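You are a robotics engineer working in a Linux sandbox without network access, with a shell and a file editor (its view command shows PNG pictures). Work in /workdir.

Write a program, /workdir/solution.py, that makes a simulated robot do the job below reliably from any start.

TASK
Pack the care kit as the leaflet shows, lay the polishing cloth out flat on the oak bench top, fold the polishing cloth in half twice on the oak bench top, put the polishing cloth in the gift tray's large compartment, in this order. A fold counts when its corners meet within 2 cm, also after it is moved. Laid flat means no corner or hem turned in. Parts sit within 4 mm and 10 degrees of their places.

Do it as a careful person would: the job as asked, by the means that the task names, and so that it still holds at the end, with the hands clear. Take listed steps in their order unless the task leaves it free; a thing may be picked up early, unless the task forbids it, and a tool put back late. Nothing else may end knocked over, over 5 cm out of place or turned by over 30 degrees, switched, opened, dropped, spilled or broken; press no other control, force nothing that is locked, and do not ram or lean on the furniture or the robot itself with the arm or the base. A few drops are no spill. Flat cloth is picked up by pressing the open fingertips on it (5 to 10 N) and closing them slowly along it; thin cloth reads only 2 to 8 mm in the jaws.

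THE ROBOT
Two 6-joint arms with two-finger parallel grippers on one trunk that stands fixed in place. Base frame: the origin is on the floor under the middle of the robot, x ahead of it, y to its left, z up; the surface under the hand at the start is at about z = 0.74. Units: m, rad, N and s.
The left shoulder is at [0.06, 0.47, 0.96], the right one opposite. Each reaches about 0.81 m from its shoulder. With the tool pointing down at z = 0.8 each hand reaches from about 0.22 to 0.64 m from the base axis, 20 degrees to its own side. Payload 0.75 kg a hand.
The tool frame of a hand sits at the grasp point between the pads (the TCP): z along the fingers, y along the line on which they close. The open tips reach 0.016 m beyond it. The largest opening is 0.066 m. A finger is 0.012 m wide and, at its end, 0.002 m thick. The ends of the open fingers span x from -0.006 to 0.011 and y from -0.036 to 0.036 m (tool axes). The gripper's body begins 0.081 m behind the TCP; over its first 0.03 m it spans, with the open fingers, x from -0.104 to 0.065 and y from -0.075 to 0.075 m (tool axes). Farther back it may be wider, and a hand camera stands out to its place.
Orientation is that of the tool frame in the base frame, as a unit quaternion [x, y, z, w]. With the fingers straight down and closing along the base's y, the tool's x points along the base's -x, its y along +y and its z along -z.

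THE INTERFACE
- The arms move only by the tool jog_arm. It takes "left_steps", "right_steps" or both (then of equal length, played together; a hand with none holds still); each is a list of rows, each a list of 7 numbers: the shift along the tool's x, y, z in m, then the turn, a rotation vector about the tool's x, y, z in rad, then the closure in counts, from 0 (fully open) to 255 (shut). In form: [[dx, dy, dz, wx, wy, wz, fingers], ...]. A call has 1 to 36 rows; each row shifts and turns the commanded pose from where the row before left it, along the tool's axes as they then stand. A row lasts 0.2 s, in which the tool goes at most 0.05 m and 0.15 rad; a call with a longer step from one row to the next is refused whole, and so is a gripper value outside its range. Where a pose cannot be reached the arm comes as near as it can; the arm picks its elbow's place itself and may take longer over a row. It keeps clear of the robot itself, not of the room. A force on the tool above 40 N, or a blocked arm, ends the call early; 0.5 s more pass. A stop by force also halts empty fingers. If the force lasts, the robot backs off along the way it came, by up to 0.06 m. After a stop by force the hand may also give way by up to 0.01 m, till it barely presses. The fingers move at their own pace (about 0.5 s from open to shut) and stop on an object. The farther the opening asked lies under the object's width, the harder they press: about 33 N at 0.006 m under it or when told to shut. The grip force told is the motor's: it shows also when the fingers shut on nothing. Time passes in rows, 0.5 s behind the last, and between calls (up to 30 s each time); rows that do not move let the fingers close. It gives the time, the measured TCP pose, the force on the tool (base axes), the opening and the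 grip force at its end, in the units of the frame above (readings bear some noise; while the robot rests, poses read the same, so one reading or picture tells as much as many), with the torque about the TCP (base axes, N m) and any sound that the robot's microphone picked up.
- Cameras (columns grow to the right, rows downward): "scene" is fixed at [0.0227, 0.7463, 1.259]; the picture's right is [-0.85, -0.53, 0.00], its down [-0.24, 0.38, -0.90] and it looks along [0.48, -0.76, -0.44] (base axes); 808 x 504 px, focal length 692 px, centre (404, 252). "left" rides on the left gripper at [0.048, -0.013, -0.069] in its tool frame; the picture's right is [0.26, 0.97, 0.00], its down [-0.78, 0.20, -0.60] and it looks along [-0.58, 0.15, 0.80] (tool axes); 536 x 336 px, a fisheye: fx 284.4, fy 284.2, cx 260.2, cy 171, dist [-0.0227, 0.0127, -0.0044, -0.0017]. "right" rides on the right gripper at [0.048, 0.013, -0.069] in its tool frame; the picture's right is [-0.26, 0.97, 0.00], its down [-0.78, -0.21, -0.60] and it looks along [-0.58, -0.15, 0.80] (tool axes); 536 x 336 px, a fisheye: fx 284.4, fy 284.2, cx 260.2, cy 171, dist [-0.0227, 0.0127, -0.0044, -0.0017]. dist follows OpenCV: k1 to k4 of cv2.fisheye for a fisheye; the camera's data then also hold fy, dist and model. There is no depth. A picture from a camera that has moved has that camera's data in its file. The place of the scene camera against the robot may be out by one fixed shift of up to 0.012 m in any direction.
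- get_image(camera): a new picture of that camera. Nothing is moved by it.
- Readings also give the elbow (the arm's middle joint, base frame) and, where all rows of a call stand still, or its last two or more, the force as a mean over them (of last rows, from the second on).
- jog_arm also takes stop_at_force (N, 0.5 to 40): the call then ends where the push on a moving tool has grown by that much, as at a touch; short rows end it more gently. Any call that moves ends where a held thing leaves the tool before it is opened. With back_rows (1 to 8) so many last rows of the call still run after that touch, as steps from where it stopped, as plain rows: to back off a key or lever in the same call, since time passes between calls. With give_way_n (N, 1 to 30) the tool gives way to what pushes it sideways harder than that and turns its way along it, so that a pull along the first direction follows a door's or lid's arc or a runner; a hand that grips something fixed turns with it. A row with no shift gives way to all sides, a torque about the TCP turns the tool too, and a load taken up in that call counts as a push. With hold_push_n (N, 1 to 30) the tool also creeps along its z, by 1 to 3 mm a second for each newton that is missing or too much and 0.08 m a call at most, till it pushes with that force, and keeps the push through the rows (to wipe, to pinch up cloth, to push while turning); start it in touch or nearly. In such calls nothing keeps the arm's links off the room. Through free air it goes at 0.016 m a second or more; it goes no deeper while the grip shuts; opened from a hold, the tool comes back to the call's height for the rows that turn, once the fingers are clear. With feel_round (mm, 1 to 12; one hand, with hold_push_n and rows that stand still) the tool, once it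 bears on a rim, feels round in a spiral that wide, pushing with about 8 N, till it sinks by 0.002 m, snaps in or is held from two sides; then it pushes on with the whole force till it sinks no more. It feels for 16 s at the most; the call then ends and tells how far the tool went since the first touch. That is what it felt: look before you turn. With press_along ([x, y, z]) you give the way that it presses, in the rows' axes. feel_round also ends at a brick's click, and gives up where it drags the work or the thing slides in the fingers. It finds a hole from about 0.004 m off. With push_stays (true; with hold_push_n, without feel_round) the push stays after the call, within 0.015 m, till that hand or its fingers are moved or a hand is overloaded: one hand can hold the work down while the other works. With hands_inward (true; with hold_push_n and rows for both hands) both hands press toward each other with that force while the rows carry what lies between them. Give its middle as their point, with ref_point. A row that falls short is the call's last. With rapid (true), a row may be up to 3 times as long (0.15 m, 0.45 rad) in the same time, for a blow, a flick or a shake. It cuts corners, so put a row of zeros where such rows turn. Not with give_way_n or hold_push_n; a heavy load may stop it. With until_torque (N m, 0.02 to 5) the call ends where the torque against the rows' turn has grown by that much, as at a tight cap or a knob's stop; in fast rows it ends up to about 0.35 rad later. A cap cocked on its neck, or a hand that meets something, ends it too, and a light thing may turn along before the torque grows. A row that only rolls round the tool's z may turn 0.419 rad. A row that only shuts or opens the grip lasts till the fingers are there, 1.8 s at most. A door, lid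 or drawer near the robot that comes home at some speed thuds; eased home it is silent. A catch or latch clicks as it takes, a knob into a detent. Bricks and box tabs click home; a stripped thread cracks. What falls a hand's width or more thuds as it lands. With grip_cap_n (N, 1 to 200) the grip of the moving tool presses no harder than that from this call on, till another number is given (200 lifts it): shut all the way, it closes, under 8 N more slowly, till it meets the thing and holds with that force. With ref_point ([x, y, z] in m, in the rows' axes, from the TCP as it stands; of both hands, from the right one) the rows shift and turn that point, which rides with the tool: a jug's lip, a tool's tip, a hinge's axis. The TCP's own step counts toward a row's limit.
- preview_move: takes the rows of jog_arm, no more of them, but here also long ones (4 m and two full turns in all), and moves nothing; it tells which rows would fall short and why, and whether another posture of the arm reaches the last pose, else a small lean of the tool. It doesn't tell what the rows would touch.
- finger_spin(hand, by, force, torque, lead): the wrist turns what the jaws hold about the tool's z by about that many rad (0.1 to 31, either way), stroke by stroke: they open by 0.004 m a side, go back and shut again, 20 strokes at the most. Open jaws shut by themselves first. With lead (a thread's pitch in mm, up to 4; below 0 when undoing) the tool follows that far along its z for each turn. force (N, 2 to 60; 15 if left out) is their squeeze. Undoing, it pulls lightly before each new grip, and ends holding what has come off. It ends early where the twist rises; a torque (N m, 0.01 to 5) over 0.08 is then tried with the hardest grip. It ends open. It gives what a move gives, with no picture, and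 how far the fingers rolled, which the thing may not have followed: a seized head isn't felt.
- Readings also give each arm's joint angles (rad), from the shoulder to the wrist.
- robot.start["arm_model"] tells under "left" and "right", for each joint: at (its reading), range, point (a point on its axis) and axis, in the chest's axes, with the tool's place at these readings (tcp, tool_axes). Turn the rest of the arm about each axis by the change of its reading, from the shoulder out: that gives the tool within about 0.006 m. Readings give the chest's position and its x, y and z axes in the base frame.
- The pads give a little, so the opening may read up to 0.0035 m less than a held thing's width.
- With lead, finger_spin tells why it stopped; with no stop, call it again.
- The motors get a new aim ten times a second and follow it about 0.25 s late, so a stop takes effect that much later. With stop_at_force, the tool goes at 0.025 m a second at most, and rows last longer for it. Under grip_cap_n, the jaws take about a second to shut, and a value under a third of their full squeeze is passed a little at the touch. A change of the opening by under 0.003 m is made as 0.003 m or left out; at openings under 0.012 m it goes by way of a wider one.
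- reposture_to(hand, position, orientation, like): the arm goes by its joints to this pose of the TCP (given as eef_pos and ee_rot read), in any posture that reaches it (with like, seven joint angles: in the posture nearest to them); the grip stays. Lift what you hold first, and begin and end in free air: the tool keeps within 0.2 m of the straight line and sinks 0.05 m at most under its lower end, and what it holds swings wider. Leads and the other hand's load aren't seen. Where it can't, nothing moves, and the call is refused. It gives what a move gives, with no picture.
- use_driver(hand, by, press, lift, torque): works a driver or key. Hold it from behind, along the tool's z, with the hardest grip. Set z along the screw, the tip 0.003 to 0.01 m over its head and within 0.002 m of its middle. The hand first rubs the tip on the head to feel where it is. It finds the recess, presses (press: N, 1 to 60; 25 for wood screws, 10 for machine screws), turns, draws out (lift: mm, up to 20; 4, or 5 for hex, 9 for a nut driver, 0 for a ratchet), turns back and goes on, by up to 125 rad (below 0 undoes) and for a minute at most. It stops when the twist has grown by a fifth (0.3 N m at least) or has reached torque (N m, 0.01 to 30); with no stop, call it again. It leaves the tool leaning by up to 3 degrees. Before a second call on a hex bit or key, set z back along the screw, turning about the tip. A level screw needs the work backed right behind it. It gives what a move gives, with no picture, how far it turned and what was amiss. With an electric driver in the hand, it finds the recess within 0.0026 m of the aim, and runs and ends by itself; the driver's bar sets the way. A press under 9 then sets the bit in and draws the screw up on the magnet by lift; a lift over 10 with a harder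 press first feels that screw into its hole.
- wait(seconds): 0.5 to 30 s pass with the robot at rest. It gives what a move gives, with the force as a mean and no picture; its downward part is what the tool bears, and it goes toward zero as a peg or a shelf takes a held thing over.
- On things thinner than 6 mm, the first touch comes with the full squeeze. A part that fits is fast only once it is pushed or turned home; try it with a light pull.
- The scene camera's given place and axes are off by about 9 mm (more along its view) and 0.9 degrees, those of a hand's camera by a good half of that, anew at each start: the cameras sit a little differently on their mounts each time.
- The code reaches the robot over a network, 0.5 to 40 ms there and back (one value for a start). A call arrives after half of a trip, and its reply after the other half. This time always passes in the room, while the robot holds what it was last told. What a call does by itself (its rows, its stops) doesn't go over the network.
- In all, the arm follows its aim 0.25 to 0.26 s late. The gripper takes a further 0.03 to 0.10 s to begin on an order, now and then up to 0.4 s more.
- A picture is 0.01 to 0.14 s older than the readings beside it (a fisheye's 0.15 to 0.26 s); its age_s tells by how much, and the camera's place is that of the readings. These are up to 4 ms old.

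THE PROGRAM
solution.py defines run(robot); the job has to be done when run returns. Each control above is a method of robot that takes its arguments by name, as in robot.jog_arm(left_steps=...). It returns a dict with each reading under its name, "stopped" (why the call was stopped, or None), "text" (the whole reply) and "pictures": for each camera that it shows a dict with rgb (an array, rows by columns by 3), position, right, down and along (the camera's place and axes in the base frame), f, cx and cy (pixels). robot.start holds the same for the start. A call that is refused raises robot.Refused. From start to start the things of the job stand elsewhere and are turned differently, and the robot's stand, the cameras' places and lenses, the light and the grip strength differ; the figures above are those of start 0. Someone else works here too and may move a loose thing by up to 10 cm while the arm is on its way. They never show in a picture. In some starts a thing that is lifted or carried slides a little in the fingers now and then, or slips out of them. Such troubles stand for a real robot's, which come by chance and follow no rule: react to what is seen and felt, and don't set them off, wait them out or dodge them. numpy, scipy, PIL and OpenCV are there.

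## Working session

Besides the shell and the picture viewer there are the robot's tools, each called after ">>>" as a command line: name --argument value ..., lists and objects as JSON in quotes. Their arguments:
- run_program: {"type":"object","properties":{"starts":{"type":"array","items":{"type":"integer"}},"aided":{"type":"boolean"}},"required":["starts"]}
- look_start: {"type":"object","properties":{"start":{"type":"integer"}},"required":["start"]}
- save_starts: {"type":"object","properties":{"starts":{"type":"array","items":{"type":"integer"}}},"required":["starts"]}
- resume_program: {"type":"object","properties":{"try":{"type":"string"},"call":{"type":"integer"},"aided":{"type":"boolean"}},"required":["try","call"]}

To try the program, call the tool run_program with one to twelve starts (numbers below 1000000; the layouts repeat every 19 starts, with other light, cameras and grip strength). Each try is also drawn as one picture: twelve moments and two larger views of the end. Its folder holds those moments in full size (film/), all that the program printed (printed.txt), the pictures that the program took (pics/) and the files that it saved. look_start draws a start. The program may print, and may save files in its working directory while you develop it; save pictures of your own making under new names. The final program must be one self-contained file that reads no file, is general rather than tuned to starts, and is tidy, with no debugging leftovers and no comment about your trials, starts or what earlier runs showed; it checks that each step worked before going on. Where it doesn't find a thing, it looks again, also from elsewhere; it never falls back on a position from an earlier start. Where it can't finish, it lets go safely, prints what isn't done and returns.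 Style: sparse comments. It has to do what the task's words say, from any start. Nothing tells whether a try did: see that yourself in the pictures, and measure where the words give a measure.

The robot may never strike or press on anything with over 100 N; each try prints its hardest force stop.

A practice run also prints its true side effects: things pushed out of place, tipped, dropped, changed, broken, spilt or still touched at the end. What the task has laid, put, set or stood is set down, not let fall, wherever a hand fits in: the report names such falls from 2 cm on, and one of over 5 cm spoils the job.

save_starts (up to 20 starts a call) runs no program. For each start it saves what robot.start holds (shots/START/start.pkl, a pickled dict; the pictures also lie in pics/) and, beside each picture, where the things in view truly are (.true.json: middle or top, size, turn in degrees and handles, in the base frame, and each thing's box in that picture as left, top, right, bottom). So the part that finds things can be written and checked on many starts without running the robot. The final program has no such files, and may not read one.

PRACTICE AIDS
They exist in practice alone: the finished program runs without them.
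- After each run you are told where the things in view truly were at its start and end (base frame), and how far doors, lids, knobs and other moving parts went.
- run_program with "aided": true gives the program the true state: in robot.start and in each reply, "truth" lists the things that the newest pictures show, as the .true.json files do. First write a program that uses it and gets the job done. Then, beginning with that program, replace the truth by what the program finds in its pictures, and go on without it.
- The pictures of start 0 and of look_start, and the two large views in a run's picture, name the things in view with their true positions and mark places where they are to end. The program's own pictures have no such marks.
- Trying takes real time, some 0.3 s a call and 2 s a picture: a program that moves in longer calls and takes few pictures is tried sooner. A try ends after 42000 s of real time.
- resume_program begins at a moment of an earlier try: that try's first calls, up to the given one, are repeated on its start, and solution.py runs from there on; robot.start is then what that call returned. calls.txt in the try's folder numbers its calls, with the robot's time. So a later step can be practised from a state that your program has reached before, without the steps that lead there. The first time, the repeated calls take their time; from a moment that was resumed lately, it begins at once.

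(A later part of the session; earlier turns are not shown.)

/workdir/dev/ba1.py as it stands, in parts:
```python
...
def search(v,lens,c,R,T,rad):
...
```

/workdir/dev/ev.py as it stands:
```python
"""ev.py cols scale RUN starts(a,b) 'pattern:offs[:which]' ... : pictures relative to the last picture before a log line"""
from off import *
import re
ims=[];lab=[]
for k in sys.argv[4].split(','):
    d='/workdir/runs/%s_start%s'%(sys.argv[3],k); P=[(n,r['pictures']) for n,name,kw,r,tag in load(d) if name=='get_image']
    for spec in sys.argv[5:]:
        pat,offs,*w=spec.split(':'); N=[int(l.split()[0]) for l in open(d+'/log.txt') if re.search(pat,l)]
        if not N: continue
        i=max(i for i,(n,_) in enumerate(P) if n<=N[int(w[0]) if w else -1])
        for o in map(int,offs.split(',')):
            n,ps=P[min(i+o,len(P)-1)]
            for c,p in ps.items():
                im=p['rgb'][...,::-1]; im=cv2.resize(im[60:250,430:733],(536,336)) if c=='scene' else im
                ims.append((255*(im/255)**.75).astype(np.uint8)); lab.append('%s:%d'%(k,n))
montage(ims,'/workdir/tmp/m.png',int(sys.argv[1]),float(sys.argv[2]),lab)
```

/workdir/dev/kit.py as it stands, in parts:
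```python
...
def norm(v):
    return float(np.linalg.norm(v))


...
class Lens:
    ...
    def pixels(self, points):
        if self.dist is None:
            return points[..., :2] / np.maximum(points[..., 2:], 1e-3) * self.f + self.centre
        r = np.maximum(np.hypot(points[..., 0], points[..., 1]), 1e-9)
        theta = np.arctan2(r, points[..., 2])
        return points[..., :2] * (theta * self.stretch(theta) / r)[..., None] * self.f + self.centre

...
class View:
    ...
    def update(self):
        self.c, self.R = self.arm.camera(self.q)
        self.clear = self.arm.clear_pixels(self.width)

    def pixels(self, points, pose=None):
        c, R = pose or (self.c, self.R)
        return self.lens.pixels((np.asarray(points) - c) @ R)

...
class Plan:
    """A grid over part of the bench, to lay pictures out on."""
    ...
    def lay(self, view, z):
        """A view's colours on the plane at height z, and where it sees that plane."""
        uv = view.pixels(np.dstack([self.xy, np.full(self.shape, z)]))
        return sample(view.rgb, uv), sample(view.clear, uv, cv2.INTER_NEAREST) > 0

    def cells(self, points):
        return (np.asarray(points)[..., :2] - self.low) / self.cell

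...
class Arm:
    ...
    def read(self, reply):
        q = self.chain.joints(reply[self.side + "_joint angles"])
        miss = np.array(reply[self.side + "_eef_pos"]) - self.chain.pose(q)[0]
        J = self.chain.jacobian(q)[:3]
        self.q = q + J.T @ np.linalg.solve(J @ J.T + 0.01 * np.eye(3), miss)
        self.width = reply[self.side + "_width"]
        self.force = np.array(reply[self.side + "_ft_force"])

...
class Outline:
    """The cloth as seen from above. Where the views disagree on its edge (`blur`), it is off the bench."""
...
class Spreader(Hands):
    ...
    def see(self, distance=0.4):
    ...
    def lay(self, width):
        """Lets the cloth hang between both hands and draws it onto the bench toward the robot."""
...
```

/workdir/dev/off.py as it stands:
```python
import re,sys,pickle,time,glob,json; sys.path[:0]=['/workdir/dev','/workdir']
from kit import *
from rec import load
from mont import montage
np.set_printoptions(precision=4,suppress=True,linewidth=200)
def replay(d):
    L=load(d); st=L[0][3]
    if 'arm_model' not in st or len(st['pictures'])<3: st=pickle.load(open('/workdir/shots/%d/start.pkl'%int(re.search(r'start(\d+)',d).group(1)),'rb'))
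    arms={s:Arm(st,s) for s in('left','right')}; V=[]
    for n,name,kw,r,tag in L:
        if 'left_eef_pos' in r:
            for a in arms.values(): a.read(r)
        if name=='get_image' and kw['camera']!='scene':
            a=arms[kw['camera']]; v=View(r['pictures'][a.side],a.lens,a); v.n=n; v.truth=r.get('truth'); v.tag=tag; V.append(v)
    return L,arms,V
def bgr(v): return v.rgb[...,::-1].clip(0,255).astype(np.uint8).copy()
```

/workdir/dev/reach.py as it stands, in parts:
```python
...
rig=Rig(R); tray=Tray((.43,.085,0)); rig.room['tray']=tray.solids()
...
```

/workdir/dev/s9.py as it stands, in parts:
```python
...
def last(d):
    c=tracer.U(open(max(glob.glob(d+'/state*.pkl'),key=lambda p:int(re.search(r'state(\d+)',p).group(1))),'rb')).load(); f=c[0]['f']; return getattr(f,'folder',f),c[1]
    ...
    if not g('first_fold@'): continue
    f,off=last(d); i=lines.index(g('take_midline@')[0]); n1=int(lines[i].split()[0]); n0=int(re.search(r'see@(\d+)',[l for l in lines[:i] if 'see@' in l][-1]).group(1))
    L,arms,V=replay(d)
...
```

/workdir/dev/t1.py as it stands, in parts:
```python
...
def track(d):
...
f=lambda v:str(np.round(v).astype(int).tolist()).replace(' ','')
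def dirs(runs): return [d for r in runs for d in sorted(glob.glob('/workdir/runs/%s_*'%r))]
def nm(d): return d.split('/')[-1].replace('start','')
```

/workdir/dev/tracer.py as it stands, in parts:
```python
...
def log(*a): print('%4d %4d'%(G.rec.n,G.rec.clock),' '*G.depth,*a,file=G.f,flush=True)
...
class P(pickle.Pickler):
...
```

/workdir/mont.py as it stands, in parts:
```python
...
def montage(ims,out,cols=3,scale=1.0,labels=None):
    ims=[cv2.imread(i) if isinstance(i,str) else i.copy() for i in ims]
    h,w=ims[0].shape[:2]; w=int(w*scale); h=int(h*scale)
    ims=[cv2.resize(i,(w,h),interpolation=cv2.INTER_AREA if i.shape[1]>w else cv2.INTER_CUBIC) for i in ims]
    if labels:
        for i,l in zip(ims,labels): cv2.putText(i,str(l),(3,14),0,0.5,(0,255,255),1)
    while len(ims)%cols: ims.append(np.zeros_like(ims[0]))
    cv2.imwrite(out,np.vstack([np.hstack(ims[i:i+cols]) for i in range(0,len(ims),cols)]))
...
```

View /workdir/tmp/m.png

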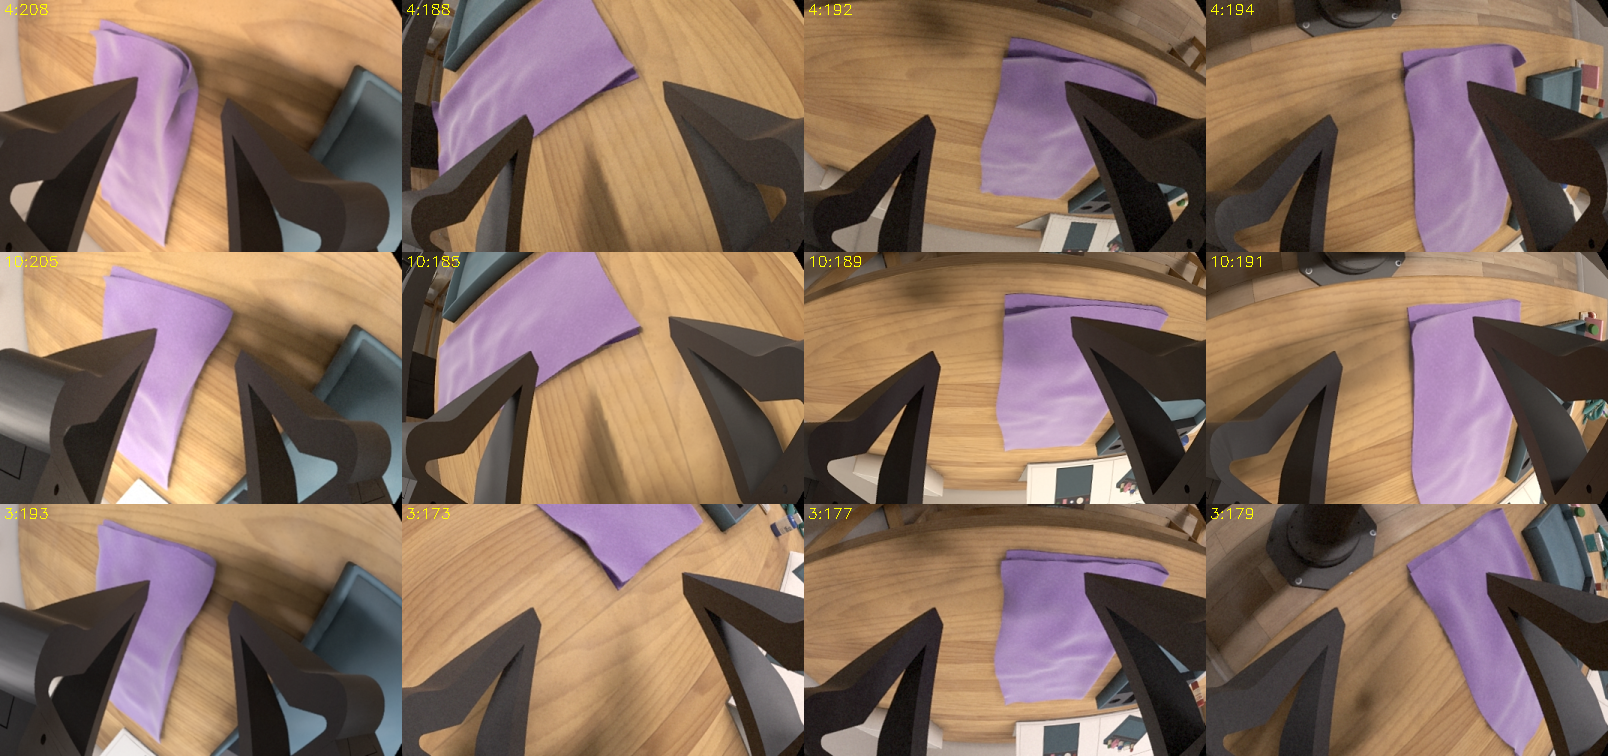

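```bash
cd /workdir/dev; grep -E "draw_out|pinch |trail|spread@|take_midline|release|lay@" ../runs/114_start13/log.txt | cut -c1-170 | head -14;  grep -E "draw_out|pinch |trail|spread@|lay@|tow@" ../runs/114_start8/log.txt | cut -c1-170; python3 ev.py 5 .6 114 13 'draw_out@:2' 'spread@:-1:0' 'pinched$:0:0' 'release \[:0:0' 'first_fold@:2:0' 'spread@:-1:1' 'pinched$:-2,0:1' 'release \[:0:1' 'first_fold@:2:1'; cp ../tmp/m.png ../tmp/m1.png; python3 ev.py 5 .6 114 8 'draw_out@:2' 'pinch left:-3,0:0' 'pinch right:-1,0:0' 'lay@:2,5,11,17:0' 'lay@:2:1'; python3 -c "
import cv2,numpy as np
cv2.imwrite('../tmp/m.png',np.vstack([cv2.imread('../tmp/m1.png'),cv2.imread('../tmp/m.png')]))"
```

```text
  29   62     pinch right True 3.1 [-68, 24, -22]
  34   80    draw_out@11  [444, -516] -0 w65.9/65.5 [[470,-191,1],[422,-124,1],[408,-318,1],[482,-313,1]] 0.33
  65  134      pinch right True 2.0 [-17, -9, -3]
  70  149     trail@65   w65.9/39.8 [[590,-238,1],[357,-128,1],[336,-251,1],[588,-262,1]] 0.41
  95  189      pinch left True 2.3 [-10, 15, 4]
 103  203      pinch right True 2.0 [6, -19, 0]
 119  239     lay@103   w29.6/12.1 [[605,-70,1],[332,-86,6],[336,-355,9],[610,-344,1]] 0.98
 153  295   spread@4  share 0.94 c[412, -197] short 12  w29.6/65.9 [[557,-56,1],[282,-56,3],[277,-331,8],[552,-329,1]] 0.99
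 164  327    take_midline@153   w2.3/2.0 [[534,-47,1],[300,-59,3],[301,-337,10],[531,-326,1]] 0.85
 169  340    release [295, -71, 14] [527, -75, 13] [[239,-141,1],[277,-195,3],[554,-183,8],[516,-182,2]] 0.52
 218  428      pinch left True 2.0 [-12, 14, 6]
 225  439      pinch right True 2.3 [7, -16, 12]
 241  475     lay@225   w29.6/11.7 [[608,-62,3],[336,-80,4],[342,-350,11],[610,-339,1]] 1.00
 273  530   spread@180  share 0.95 c[413, -194] short 12  w29.6/65.5 [[554,-49,3],[278,-56,4],[282,-334,10],[551,-325,1]] 1.00
  31   66     pinch right True 3.1 [-69, 26, -21]
  38   86    draw_out@11  [444, -515] -0 w66.0/66.0 [[445,-203,1],[350,-111,3],[372,-307,1],[491,-316,1]] 0.35
 148  280      pinch left True 2.8 [-13, 15, 5]
 156  297      pinch right True 2.2 [-14, 43, -15]
 172  339      tow@167   w30.1/11.5 [[473,-347,1],[576,-125,4],[301,-128,1],[392,-277,1]] 0.82
 172  339     lay@156   w30.1/11.5 [[473,-347,1],[576,-125,4],[301,-128,1],[392,-277,1]] 0.82
 183  359    tow@178   w30.1/11.5 [[511,-534,1],[607,-306,4],[332,-318,1],[435,-465,1]] 0.83
 194  382    tow@189   w30.1/11.8 [[578,-375,1],[561,-104,4],[285,-118,1],[389,-270,1]] 0.92
 205  404    tow@200   w30.1/12.1 [[558,-577,1],[554,-304,4],[283,-300,2],[376,-460,1]] 0.92
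 216  428    tow@211   w30.1/12.1 [[622,-366,1],[617,-93,4],[340,-96,1],[438,-254,1]] 0.93
 227  450     tow@222   w30.1/11.5 [[627,-393,1],[429,-221,4],[243,-423,3],[420,-464,1]] 0.93
 238  471     tow@233   w30.1/11.8 [[624,-110,1],[358,-67,4],[307,-336,1],[477,-276,1]] 0.92
 251  492      pinch left True 1.9 [4, 15, 10]
 258  503      pinch right True 2.5 [-6, -21, 7]
 274  538      tow@269   w29.8/11.5 [[613,-92,1],[336,-94,5],[325,-363,2],[546,-349,4]] 0.95
 274  538     lay@258   w29.8/11.5 [[613,-92,1],[336,-94,5],[325,-363,2],[546,-349,4]] 0.95
 274  538   spread@4 RAISED SystemError('time')
```

View /workdir/tmp/m.png

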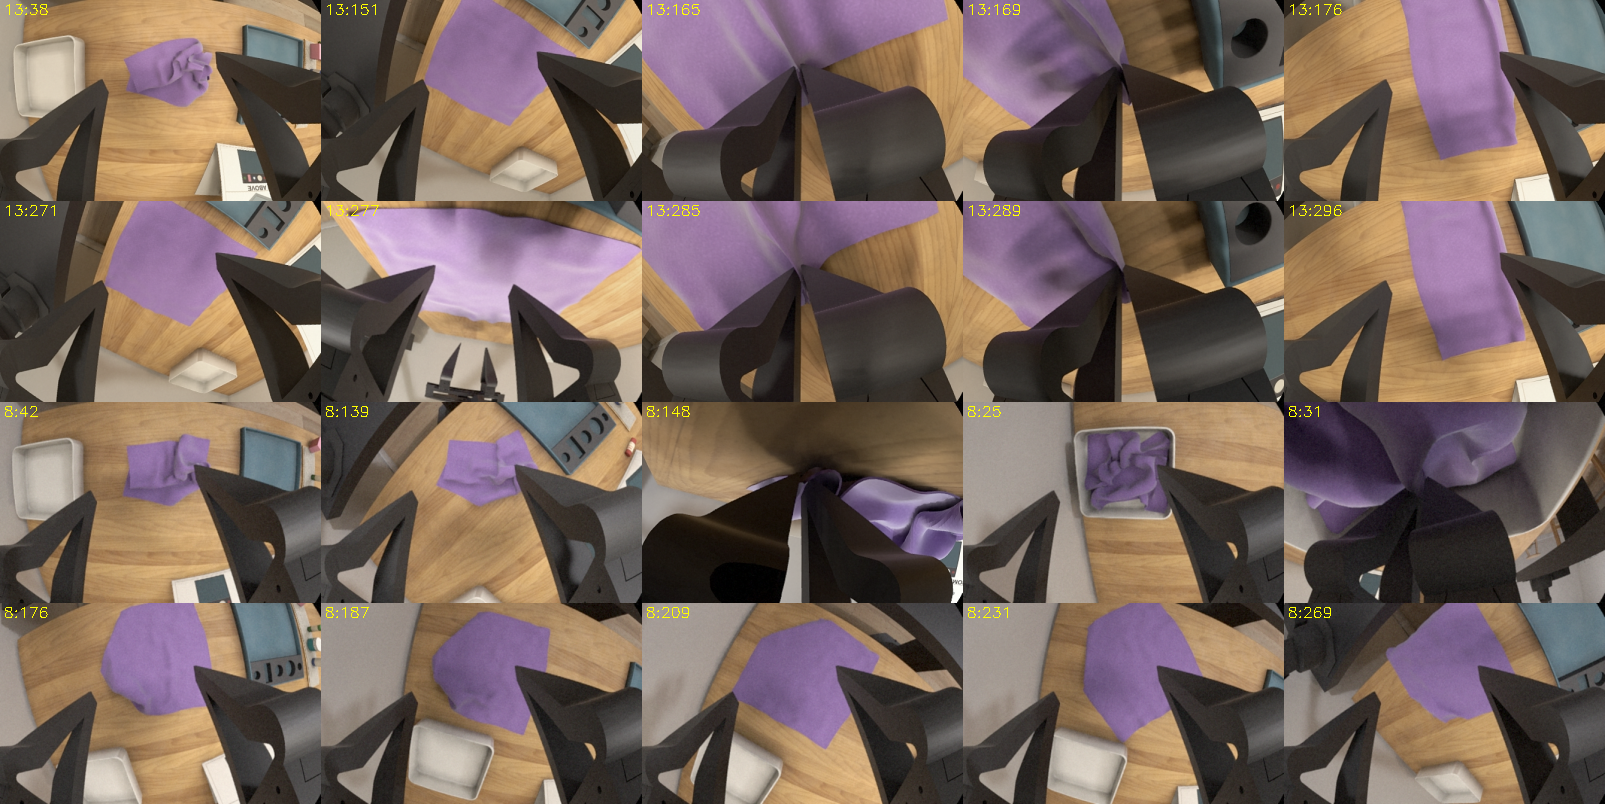

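```bash
cd /workdir/dev; cat > u8.py <<'EOF'
"""rectified outline with truth corners: after draw_out (mode 0) or before pair pinch (1)"""
from off import *
import t1
from s9 import last
ims=[];labs=[];mode=int(sys.argv[1])
for d in t1.dirs(sys.argv[2:]):
    lines=open(d+'/log.txt').read().split('\n')
    try: f,off=last(d)
    except Exception: continue
    i=[i for i,l in enumerate(lines) if ('pinch left' if mode else 'draw_out@') in l]
    if not i or f is None: continue
    l=[l for l in lines[:i[0]] if ' see@' in l][-1] if mode else [l for l in lines[i[0]:] if ' see@' in l][0]
    n1,n0=int(l.split()[0]),int(re.search(r'see@(\d+)',l).group(1)); L,arms,V=replay(d)
    for x in f.rig.arms: arms[x.side].errors=x.errors
    vs=[v for v in V if n0<v.n<=n1]; [v.update() for v in vs]; o=Outline(vs); c=[x for x in t1.track(d) if x['n']==n1][0]['c']/1000
    pl=Plan(o.centre[:2]-.16,o.centre[:2]+.16,.0016); im=pl.lay(vs[1],.742)[0]; 
    for v in vs[::2]: a,s=pl.lay(v,.742); m=~pl.lay(vs[1],.742)[1]&s; im[m]=a[m]
    im=im[:200,:200,::-1].clip(0,255).astype(np.uint8).copy(); P=lambda p:tuple(pl.cells(p).astype(int).tolist())
    for k in o.corners: cv2.circle(im,P(k.place),4,(255,255,0),1)
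    for k,p in enumerate(c): cv2.circle(im,P(p),2,(0,255,0),-1); cv2.putText(im,str(k),P(p),0,.4,(255,255,255))
    ims.append(im); labs.append(t1.nm(d))
montage(ims,'/workdir/tmp/m.png',8,1,labs)
EOF
python3 u8.py 0 113 114; grep -h "pinch right\|pinch left" ../runs/11[134]_*/log.txt | grep True | awk '$1>45{printf "%s %s %s%s%s; ", substr($4,1,1),$6,$7,$8,$9}'
```

```text
l 2.0 [-22,19,4]; r 2.2 [2,-11,15]; l 2.2 [-7,15,7]; r 2.4 [5,-5,23]; l 2.0 [-14,2,-2]; r 1.7 [2,-13,15]; l 2.4 [-8,13,7]; r 2.2 [0,-12,14]; l 2.0 [-12,17,7]; r 2.0 [1,-17,14]; l 2.1 [-14,12,0]; r 1.9 [-2,-15,11]; l 2.3 [-17,2,-11]; r 2.1 [0,-3,22]; l 2.6 [-6,12,3]; r 2.2 [1,-10,14]; l 1.7 [-8,26,-6]; r 1.9 [14,-18,12]; l 2.0 [-3,12,11]; r 1.8 [2,-23,12]; l 2.6 [-12,11,0]; r 1.8 [-3,-20,6]; l 1.9 [-17,10,-7]; r 1.9 [-3,-11,14]; l 1.5 [1,14,7]; r 1.9 [55,60,-21]; l 2.2 [2,22,15]; r 2.8 [11,-20,-23]; l 1.4 [-4,9,-2]; r 2.2 [0,-9,15]; l 2.2 [-7,24,-8]; r 2.5 [3,-14,11]; l 2.1 [-13,15,10]; r 1.9 [3,-11,14]; r 2.1 [88,-128,-1]; r 2.7 [-25,-6,-8]; l 2.4 [-5,12,-1]; r 2.6 [5,-10,15]; l 1.4 [-25,2,-17]; r 9.8 [-35,83,5]; l 2.0 [-15,25,-3]; r 2.0 [4,-20,12]; l 1.8 [-5,23,-10]; r 2.1 [0,-2,23]; l 2.7 [-13,15,2]; r 2.3 [6,-14,15]; l 2.7 [-6,21,-2]; r 2.0 [9,-14,14]; l 1.7 [-13,30,-11]; r 2.2 [2,-6,22]; l 2.3 [-27,15,-6]; r 1.2 [8,-13,9]; l 2.0 [3,30,0]; r 2.0 [-1,-2,-3]; l 2.5 [-18,4,-7]; r 2.2 [0,-4,21]; l 1.9 [-9,14,18]; r 1.5 [3,-23,10]; r 2.5 [33,-4,-19]; l 2.5 [-18,2,-9]; r 1.7 [-2,-18,-13]; l 2.3 [-16,12,-6]; r 2.0 [-2,-9,14]; l 2.4 [-13,11,-5]; r 1.9 [4,-13,9]; l 2.5 [-8,13,3]; r 2.3 [1,-9,14]; r 2.0 [-17,-9,-3]; l 2.3 [-10,15,4]; r 2.0 [6,-19,0]; l 2.0 [-12,14,6]; r 2.3 [7,-16,12]; l 1.9 [-15,17,6]; r 2.1 [2,-13,4]; l 2.4 [-5,15,7]; r 2.4 [3,0,24]; l 2.0 [-1,1,-1]; r 2.0 [5,-9,9]; l 2.7 [-6,13,4]; r 2.2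 [1,-14,14]; l 2.5 [-6,10,2]; r 2.1 [-6,-17,9]; l 2.2 [-12,9,-3]; r 2.2 [2,-13,11]; l 2.2 [-18,5,-8]; r 1.9 [10,-21,12]; l 2.8 [-13,15,5]; r 2.2 [-14,43,-15]; l 1.9 [4,15,10]; r 2.5 [-6,-21,7]; 
```

View /workdir/tmp/m.png

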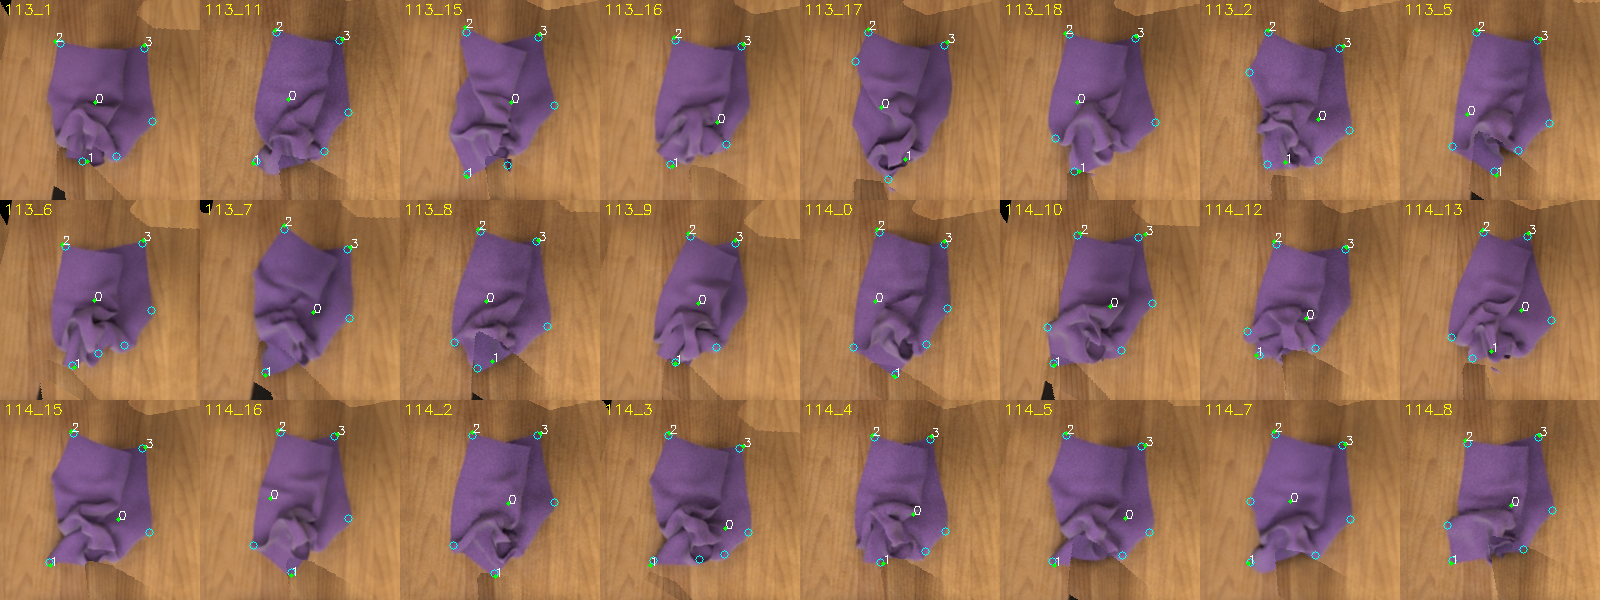

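```bash
cd /workdir/dev; grep -E "turn@|take_hem" ../runs/114_start8/log.txt | head -9 | cut -c1-150; grep -E "turn@|take_hem" ../runs/111_start7/log.txt | head -9 | tail -6| cut -c1-150;  grep -E "turn@|take_hem" ../runs/114_start2/log.txt | head -9 | cut -c1-150; python3 ev.py 4 .75 114 8,2 'pinch left:-3,-1,1,2:0'; cp ../tmp/m.png ../tmp/m1.png; python3 ev.py 4 .75 111 7 'pinch left:-3,-1,1,2:0'; python3 -c "
import cv2,numpy as np
cv2.imwrite('../tmp/m.png',np.vstack([cv2.imread('../tmp/m1.png'),cv2.imread('../tmp/m.png')]))"
```

```text
  69  154     turn@64   w66.0/65.4 [[426,-184,1],[402,-45,2],[296,-173,1],[350,-279,1]] 0.39
  80  171     turn@75   w66.0/65.4 [[431,-181,1],[402,-43,3],[302,-175,1],[357,-278,1]] 0.39
  91  188     turn@86   w66.0/65.4 [[431,-181,1],[402,-43,3],[302,-175,1],[357,-278,1]] 0.39
 102  206     turn@97   w66.0/65.4 [[432,-181,1],[402,-43,3],[302,-176,1],[359,-278,1]] 0.39
 113  223     turn@108   w66.0/65.4 [[432,-181,1],[402,-43,3],[302,-176,1],[359,-278,1]] 0.39
 124  240     turn@119   w66.0/65.4 [[431,-181,1],[402,-43,2],[302,-176,1],[359,-278,1]] 0.39
 135  258     turn@130   w66.0/65.4 [[432,-178,1],[402,-41,3],[304,-177,1],[363,-278,1]] 0.39
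 148  280     take_hem@141 left  w2.8/65.4 [[430,-180,1],[394,-42,3],[327,-172,12],[359,-283,1]] 0.38
 156  297     take_hem@148 right  w2.8/2.2 [[427,-173,1],[400,-33,3],[334,-100,36],[362,-218,1]] 0.32
 102  205    take_hem@94 left  w1.5/66.0 [[404,-193,1],[358,-84,24],[423,-278,1],[504,-269,1]] 0.37
 110  217    take_hem@102 right  w1.5/1.9 [[404,-193,1],[359,-78,29],[427,-278,1],[502,-270,1]] 0.34
 139  274    take_hem@132 left  w2.2/66.0 [[597,-121,1],[351,-103,30],[361,-292,1],[486,-266,1]] 0.61
 147  288    take_hem@139 right  w2.2/2.8 [[596,-124,1],[352,-75,37],[351,-286,1],[484,-264,1]] 0.60
 235  469   turn@230   w24.8/66.0 [[327,-237,1],[336,-237,12],[614,-229,1],[607,-211,1]] 0.51
 276  550   turn@271   w18.6/65.7 [[324,-319,4],[334,-323,2],[335,-323,1],[352,-319,1]] 0.27
  63  128     turn@58   w65.9/65.9 [[414,-168,1],[479,-49,1],[292,-182,1],[360,-272,1]] 0.37
  74  147     turn@69   w65.9/65.9 [[411,-164,1],[479,-48,1],[293,-183,1],[360,-272,1]] 0.37
  85  166     turn@80   w65.9/65.9 [[410,-162,1],[480,-48,1],[294,-183,1],[361,-271,1]] 0.37
  96  186     turn@91   w65.9/65.9 [[410,-162,1],[481,-48,1],[294,-183,1],[360,-271,1]] 0.37
 107  205     turn@102   w65.9/65.9 [[410,-161,1],[481,-48,1],[294,-182,1],[360,-270,1]] 0.37
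 118  224     turn@113   w65.9/65.9 [[410,-161,1],[481,-48,1],[294,-182,1],[360,-270,1]] 0.37
 129  243     turn@124   w65.9/65.9 [[410,-161,1],[482,-48,1],[295,-182,1],[360,-270,1]] 0.37
 142  265     take_hem@135 left  w2.0/65.9 [[409,-160,1],[482,-47,1],[328,-182,10],[347,-257,7]] 0.35
 150  283     take_hem@142 right  w2.0/2.0 [[407,-161,1],[485,-49,1],[329,-115,33],[364,-237,30]] 0.37
```

View /workdir/tmp/m.png

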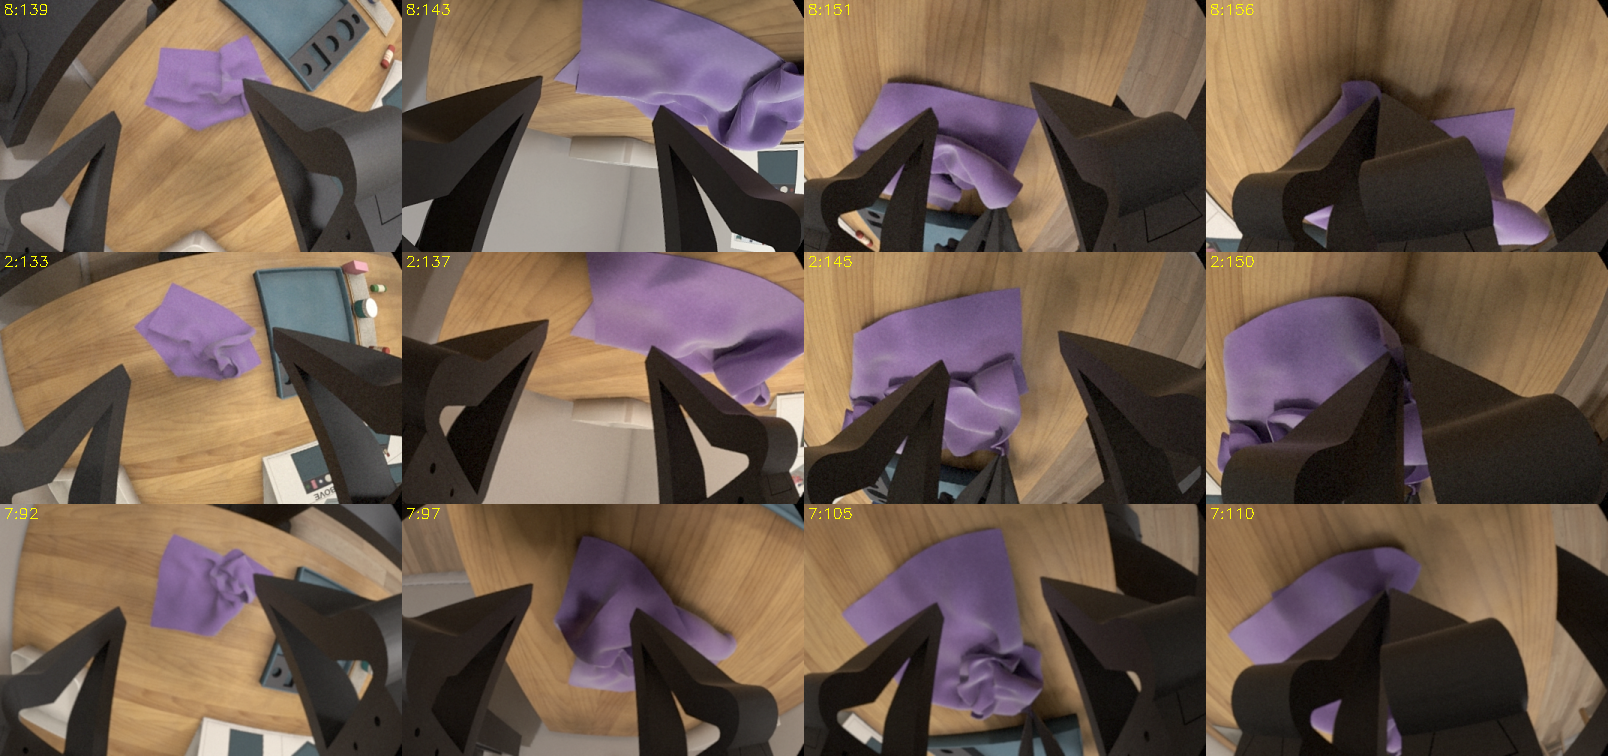

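```bash
cd /workdir/dev; cat > u9.py <<'EOF'
"""u9.py TAG idx RUNS : rectified close-ups + thin edge filter"""
from off import *
import t1
from s9 import last
ims=[];labs=[];tag=sys.argv[1]; I=list(map(int,sys.argv[2].split(',')))
def edges(v):
    g=np.log(v.rgb.sum(-1)+20); g=cv2.GaussianBlur(g,(0,0),1.0)
    gxx,gyy,gxy=[cv2.Sobel(g,cv2.CV_32F,a,b,ksize=3)/4 for a,b in((2,0),(0,2),(1,1))]
    return np.abs(gxx+gyy)/2+np.hypot((gxx-gyy)/2,gxy)
for d in t1.dirs(sys.argv[3:]):
    f,off=last(d); L,arms,V=replay(d)
    for x in f.rig.arms: arms[x.side].errors=x.errors
    vs=[v for v in V if v.tag==tag]
    if len(vs)<=max(I): continue
    for v in [vs[i] for i in I]:
        v.update(); c=[x for x in t1.track(d) if x['n']==v.n][0]['c']/1000; m=c[np.argmin(np.linalg.norm(c[:,:2]-v.c[:2],axis=1))]
        u=np.clip(v.pixels(m+[0,0,.74]).astype(int),[50,50],[486,286]); s=np.s_[u[1]-50:u[1]+50,u[0]-50:u[0]+50]
        a=cv2.resize(bgr(v)[s],None,fx=2,fy=2,interpolation=cv2.INTER_CUBIC); e=cv2.resize((edges(v)[s]*6000).clip(0,255).astype(np.uint8),None,fx=2,fy=2); e=cv2.cvtColor(e,cv2.COLOR_GRAY2BGR)
        for p in c: cv2.circle(e,tuple(((v.pixels(p+[0,0,.74])-u+50)*2).astype(int).tolist()),2,(0,255,0),-1)
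        ims+=[a,e]; labs+=[t1.nm(d),'%d'%(1000*norm(v.c-m-[0,0,.74]))]
montage(ims,'/workdir/tmp/m.png',8,1,labs)
EOF
python3 u9.py closeF2 0,1 114
```

```text
(no output)
```

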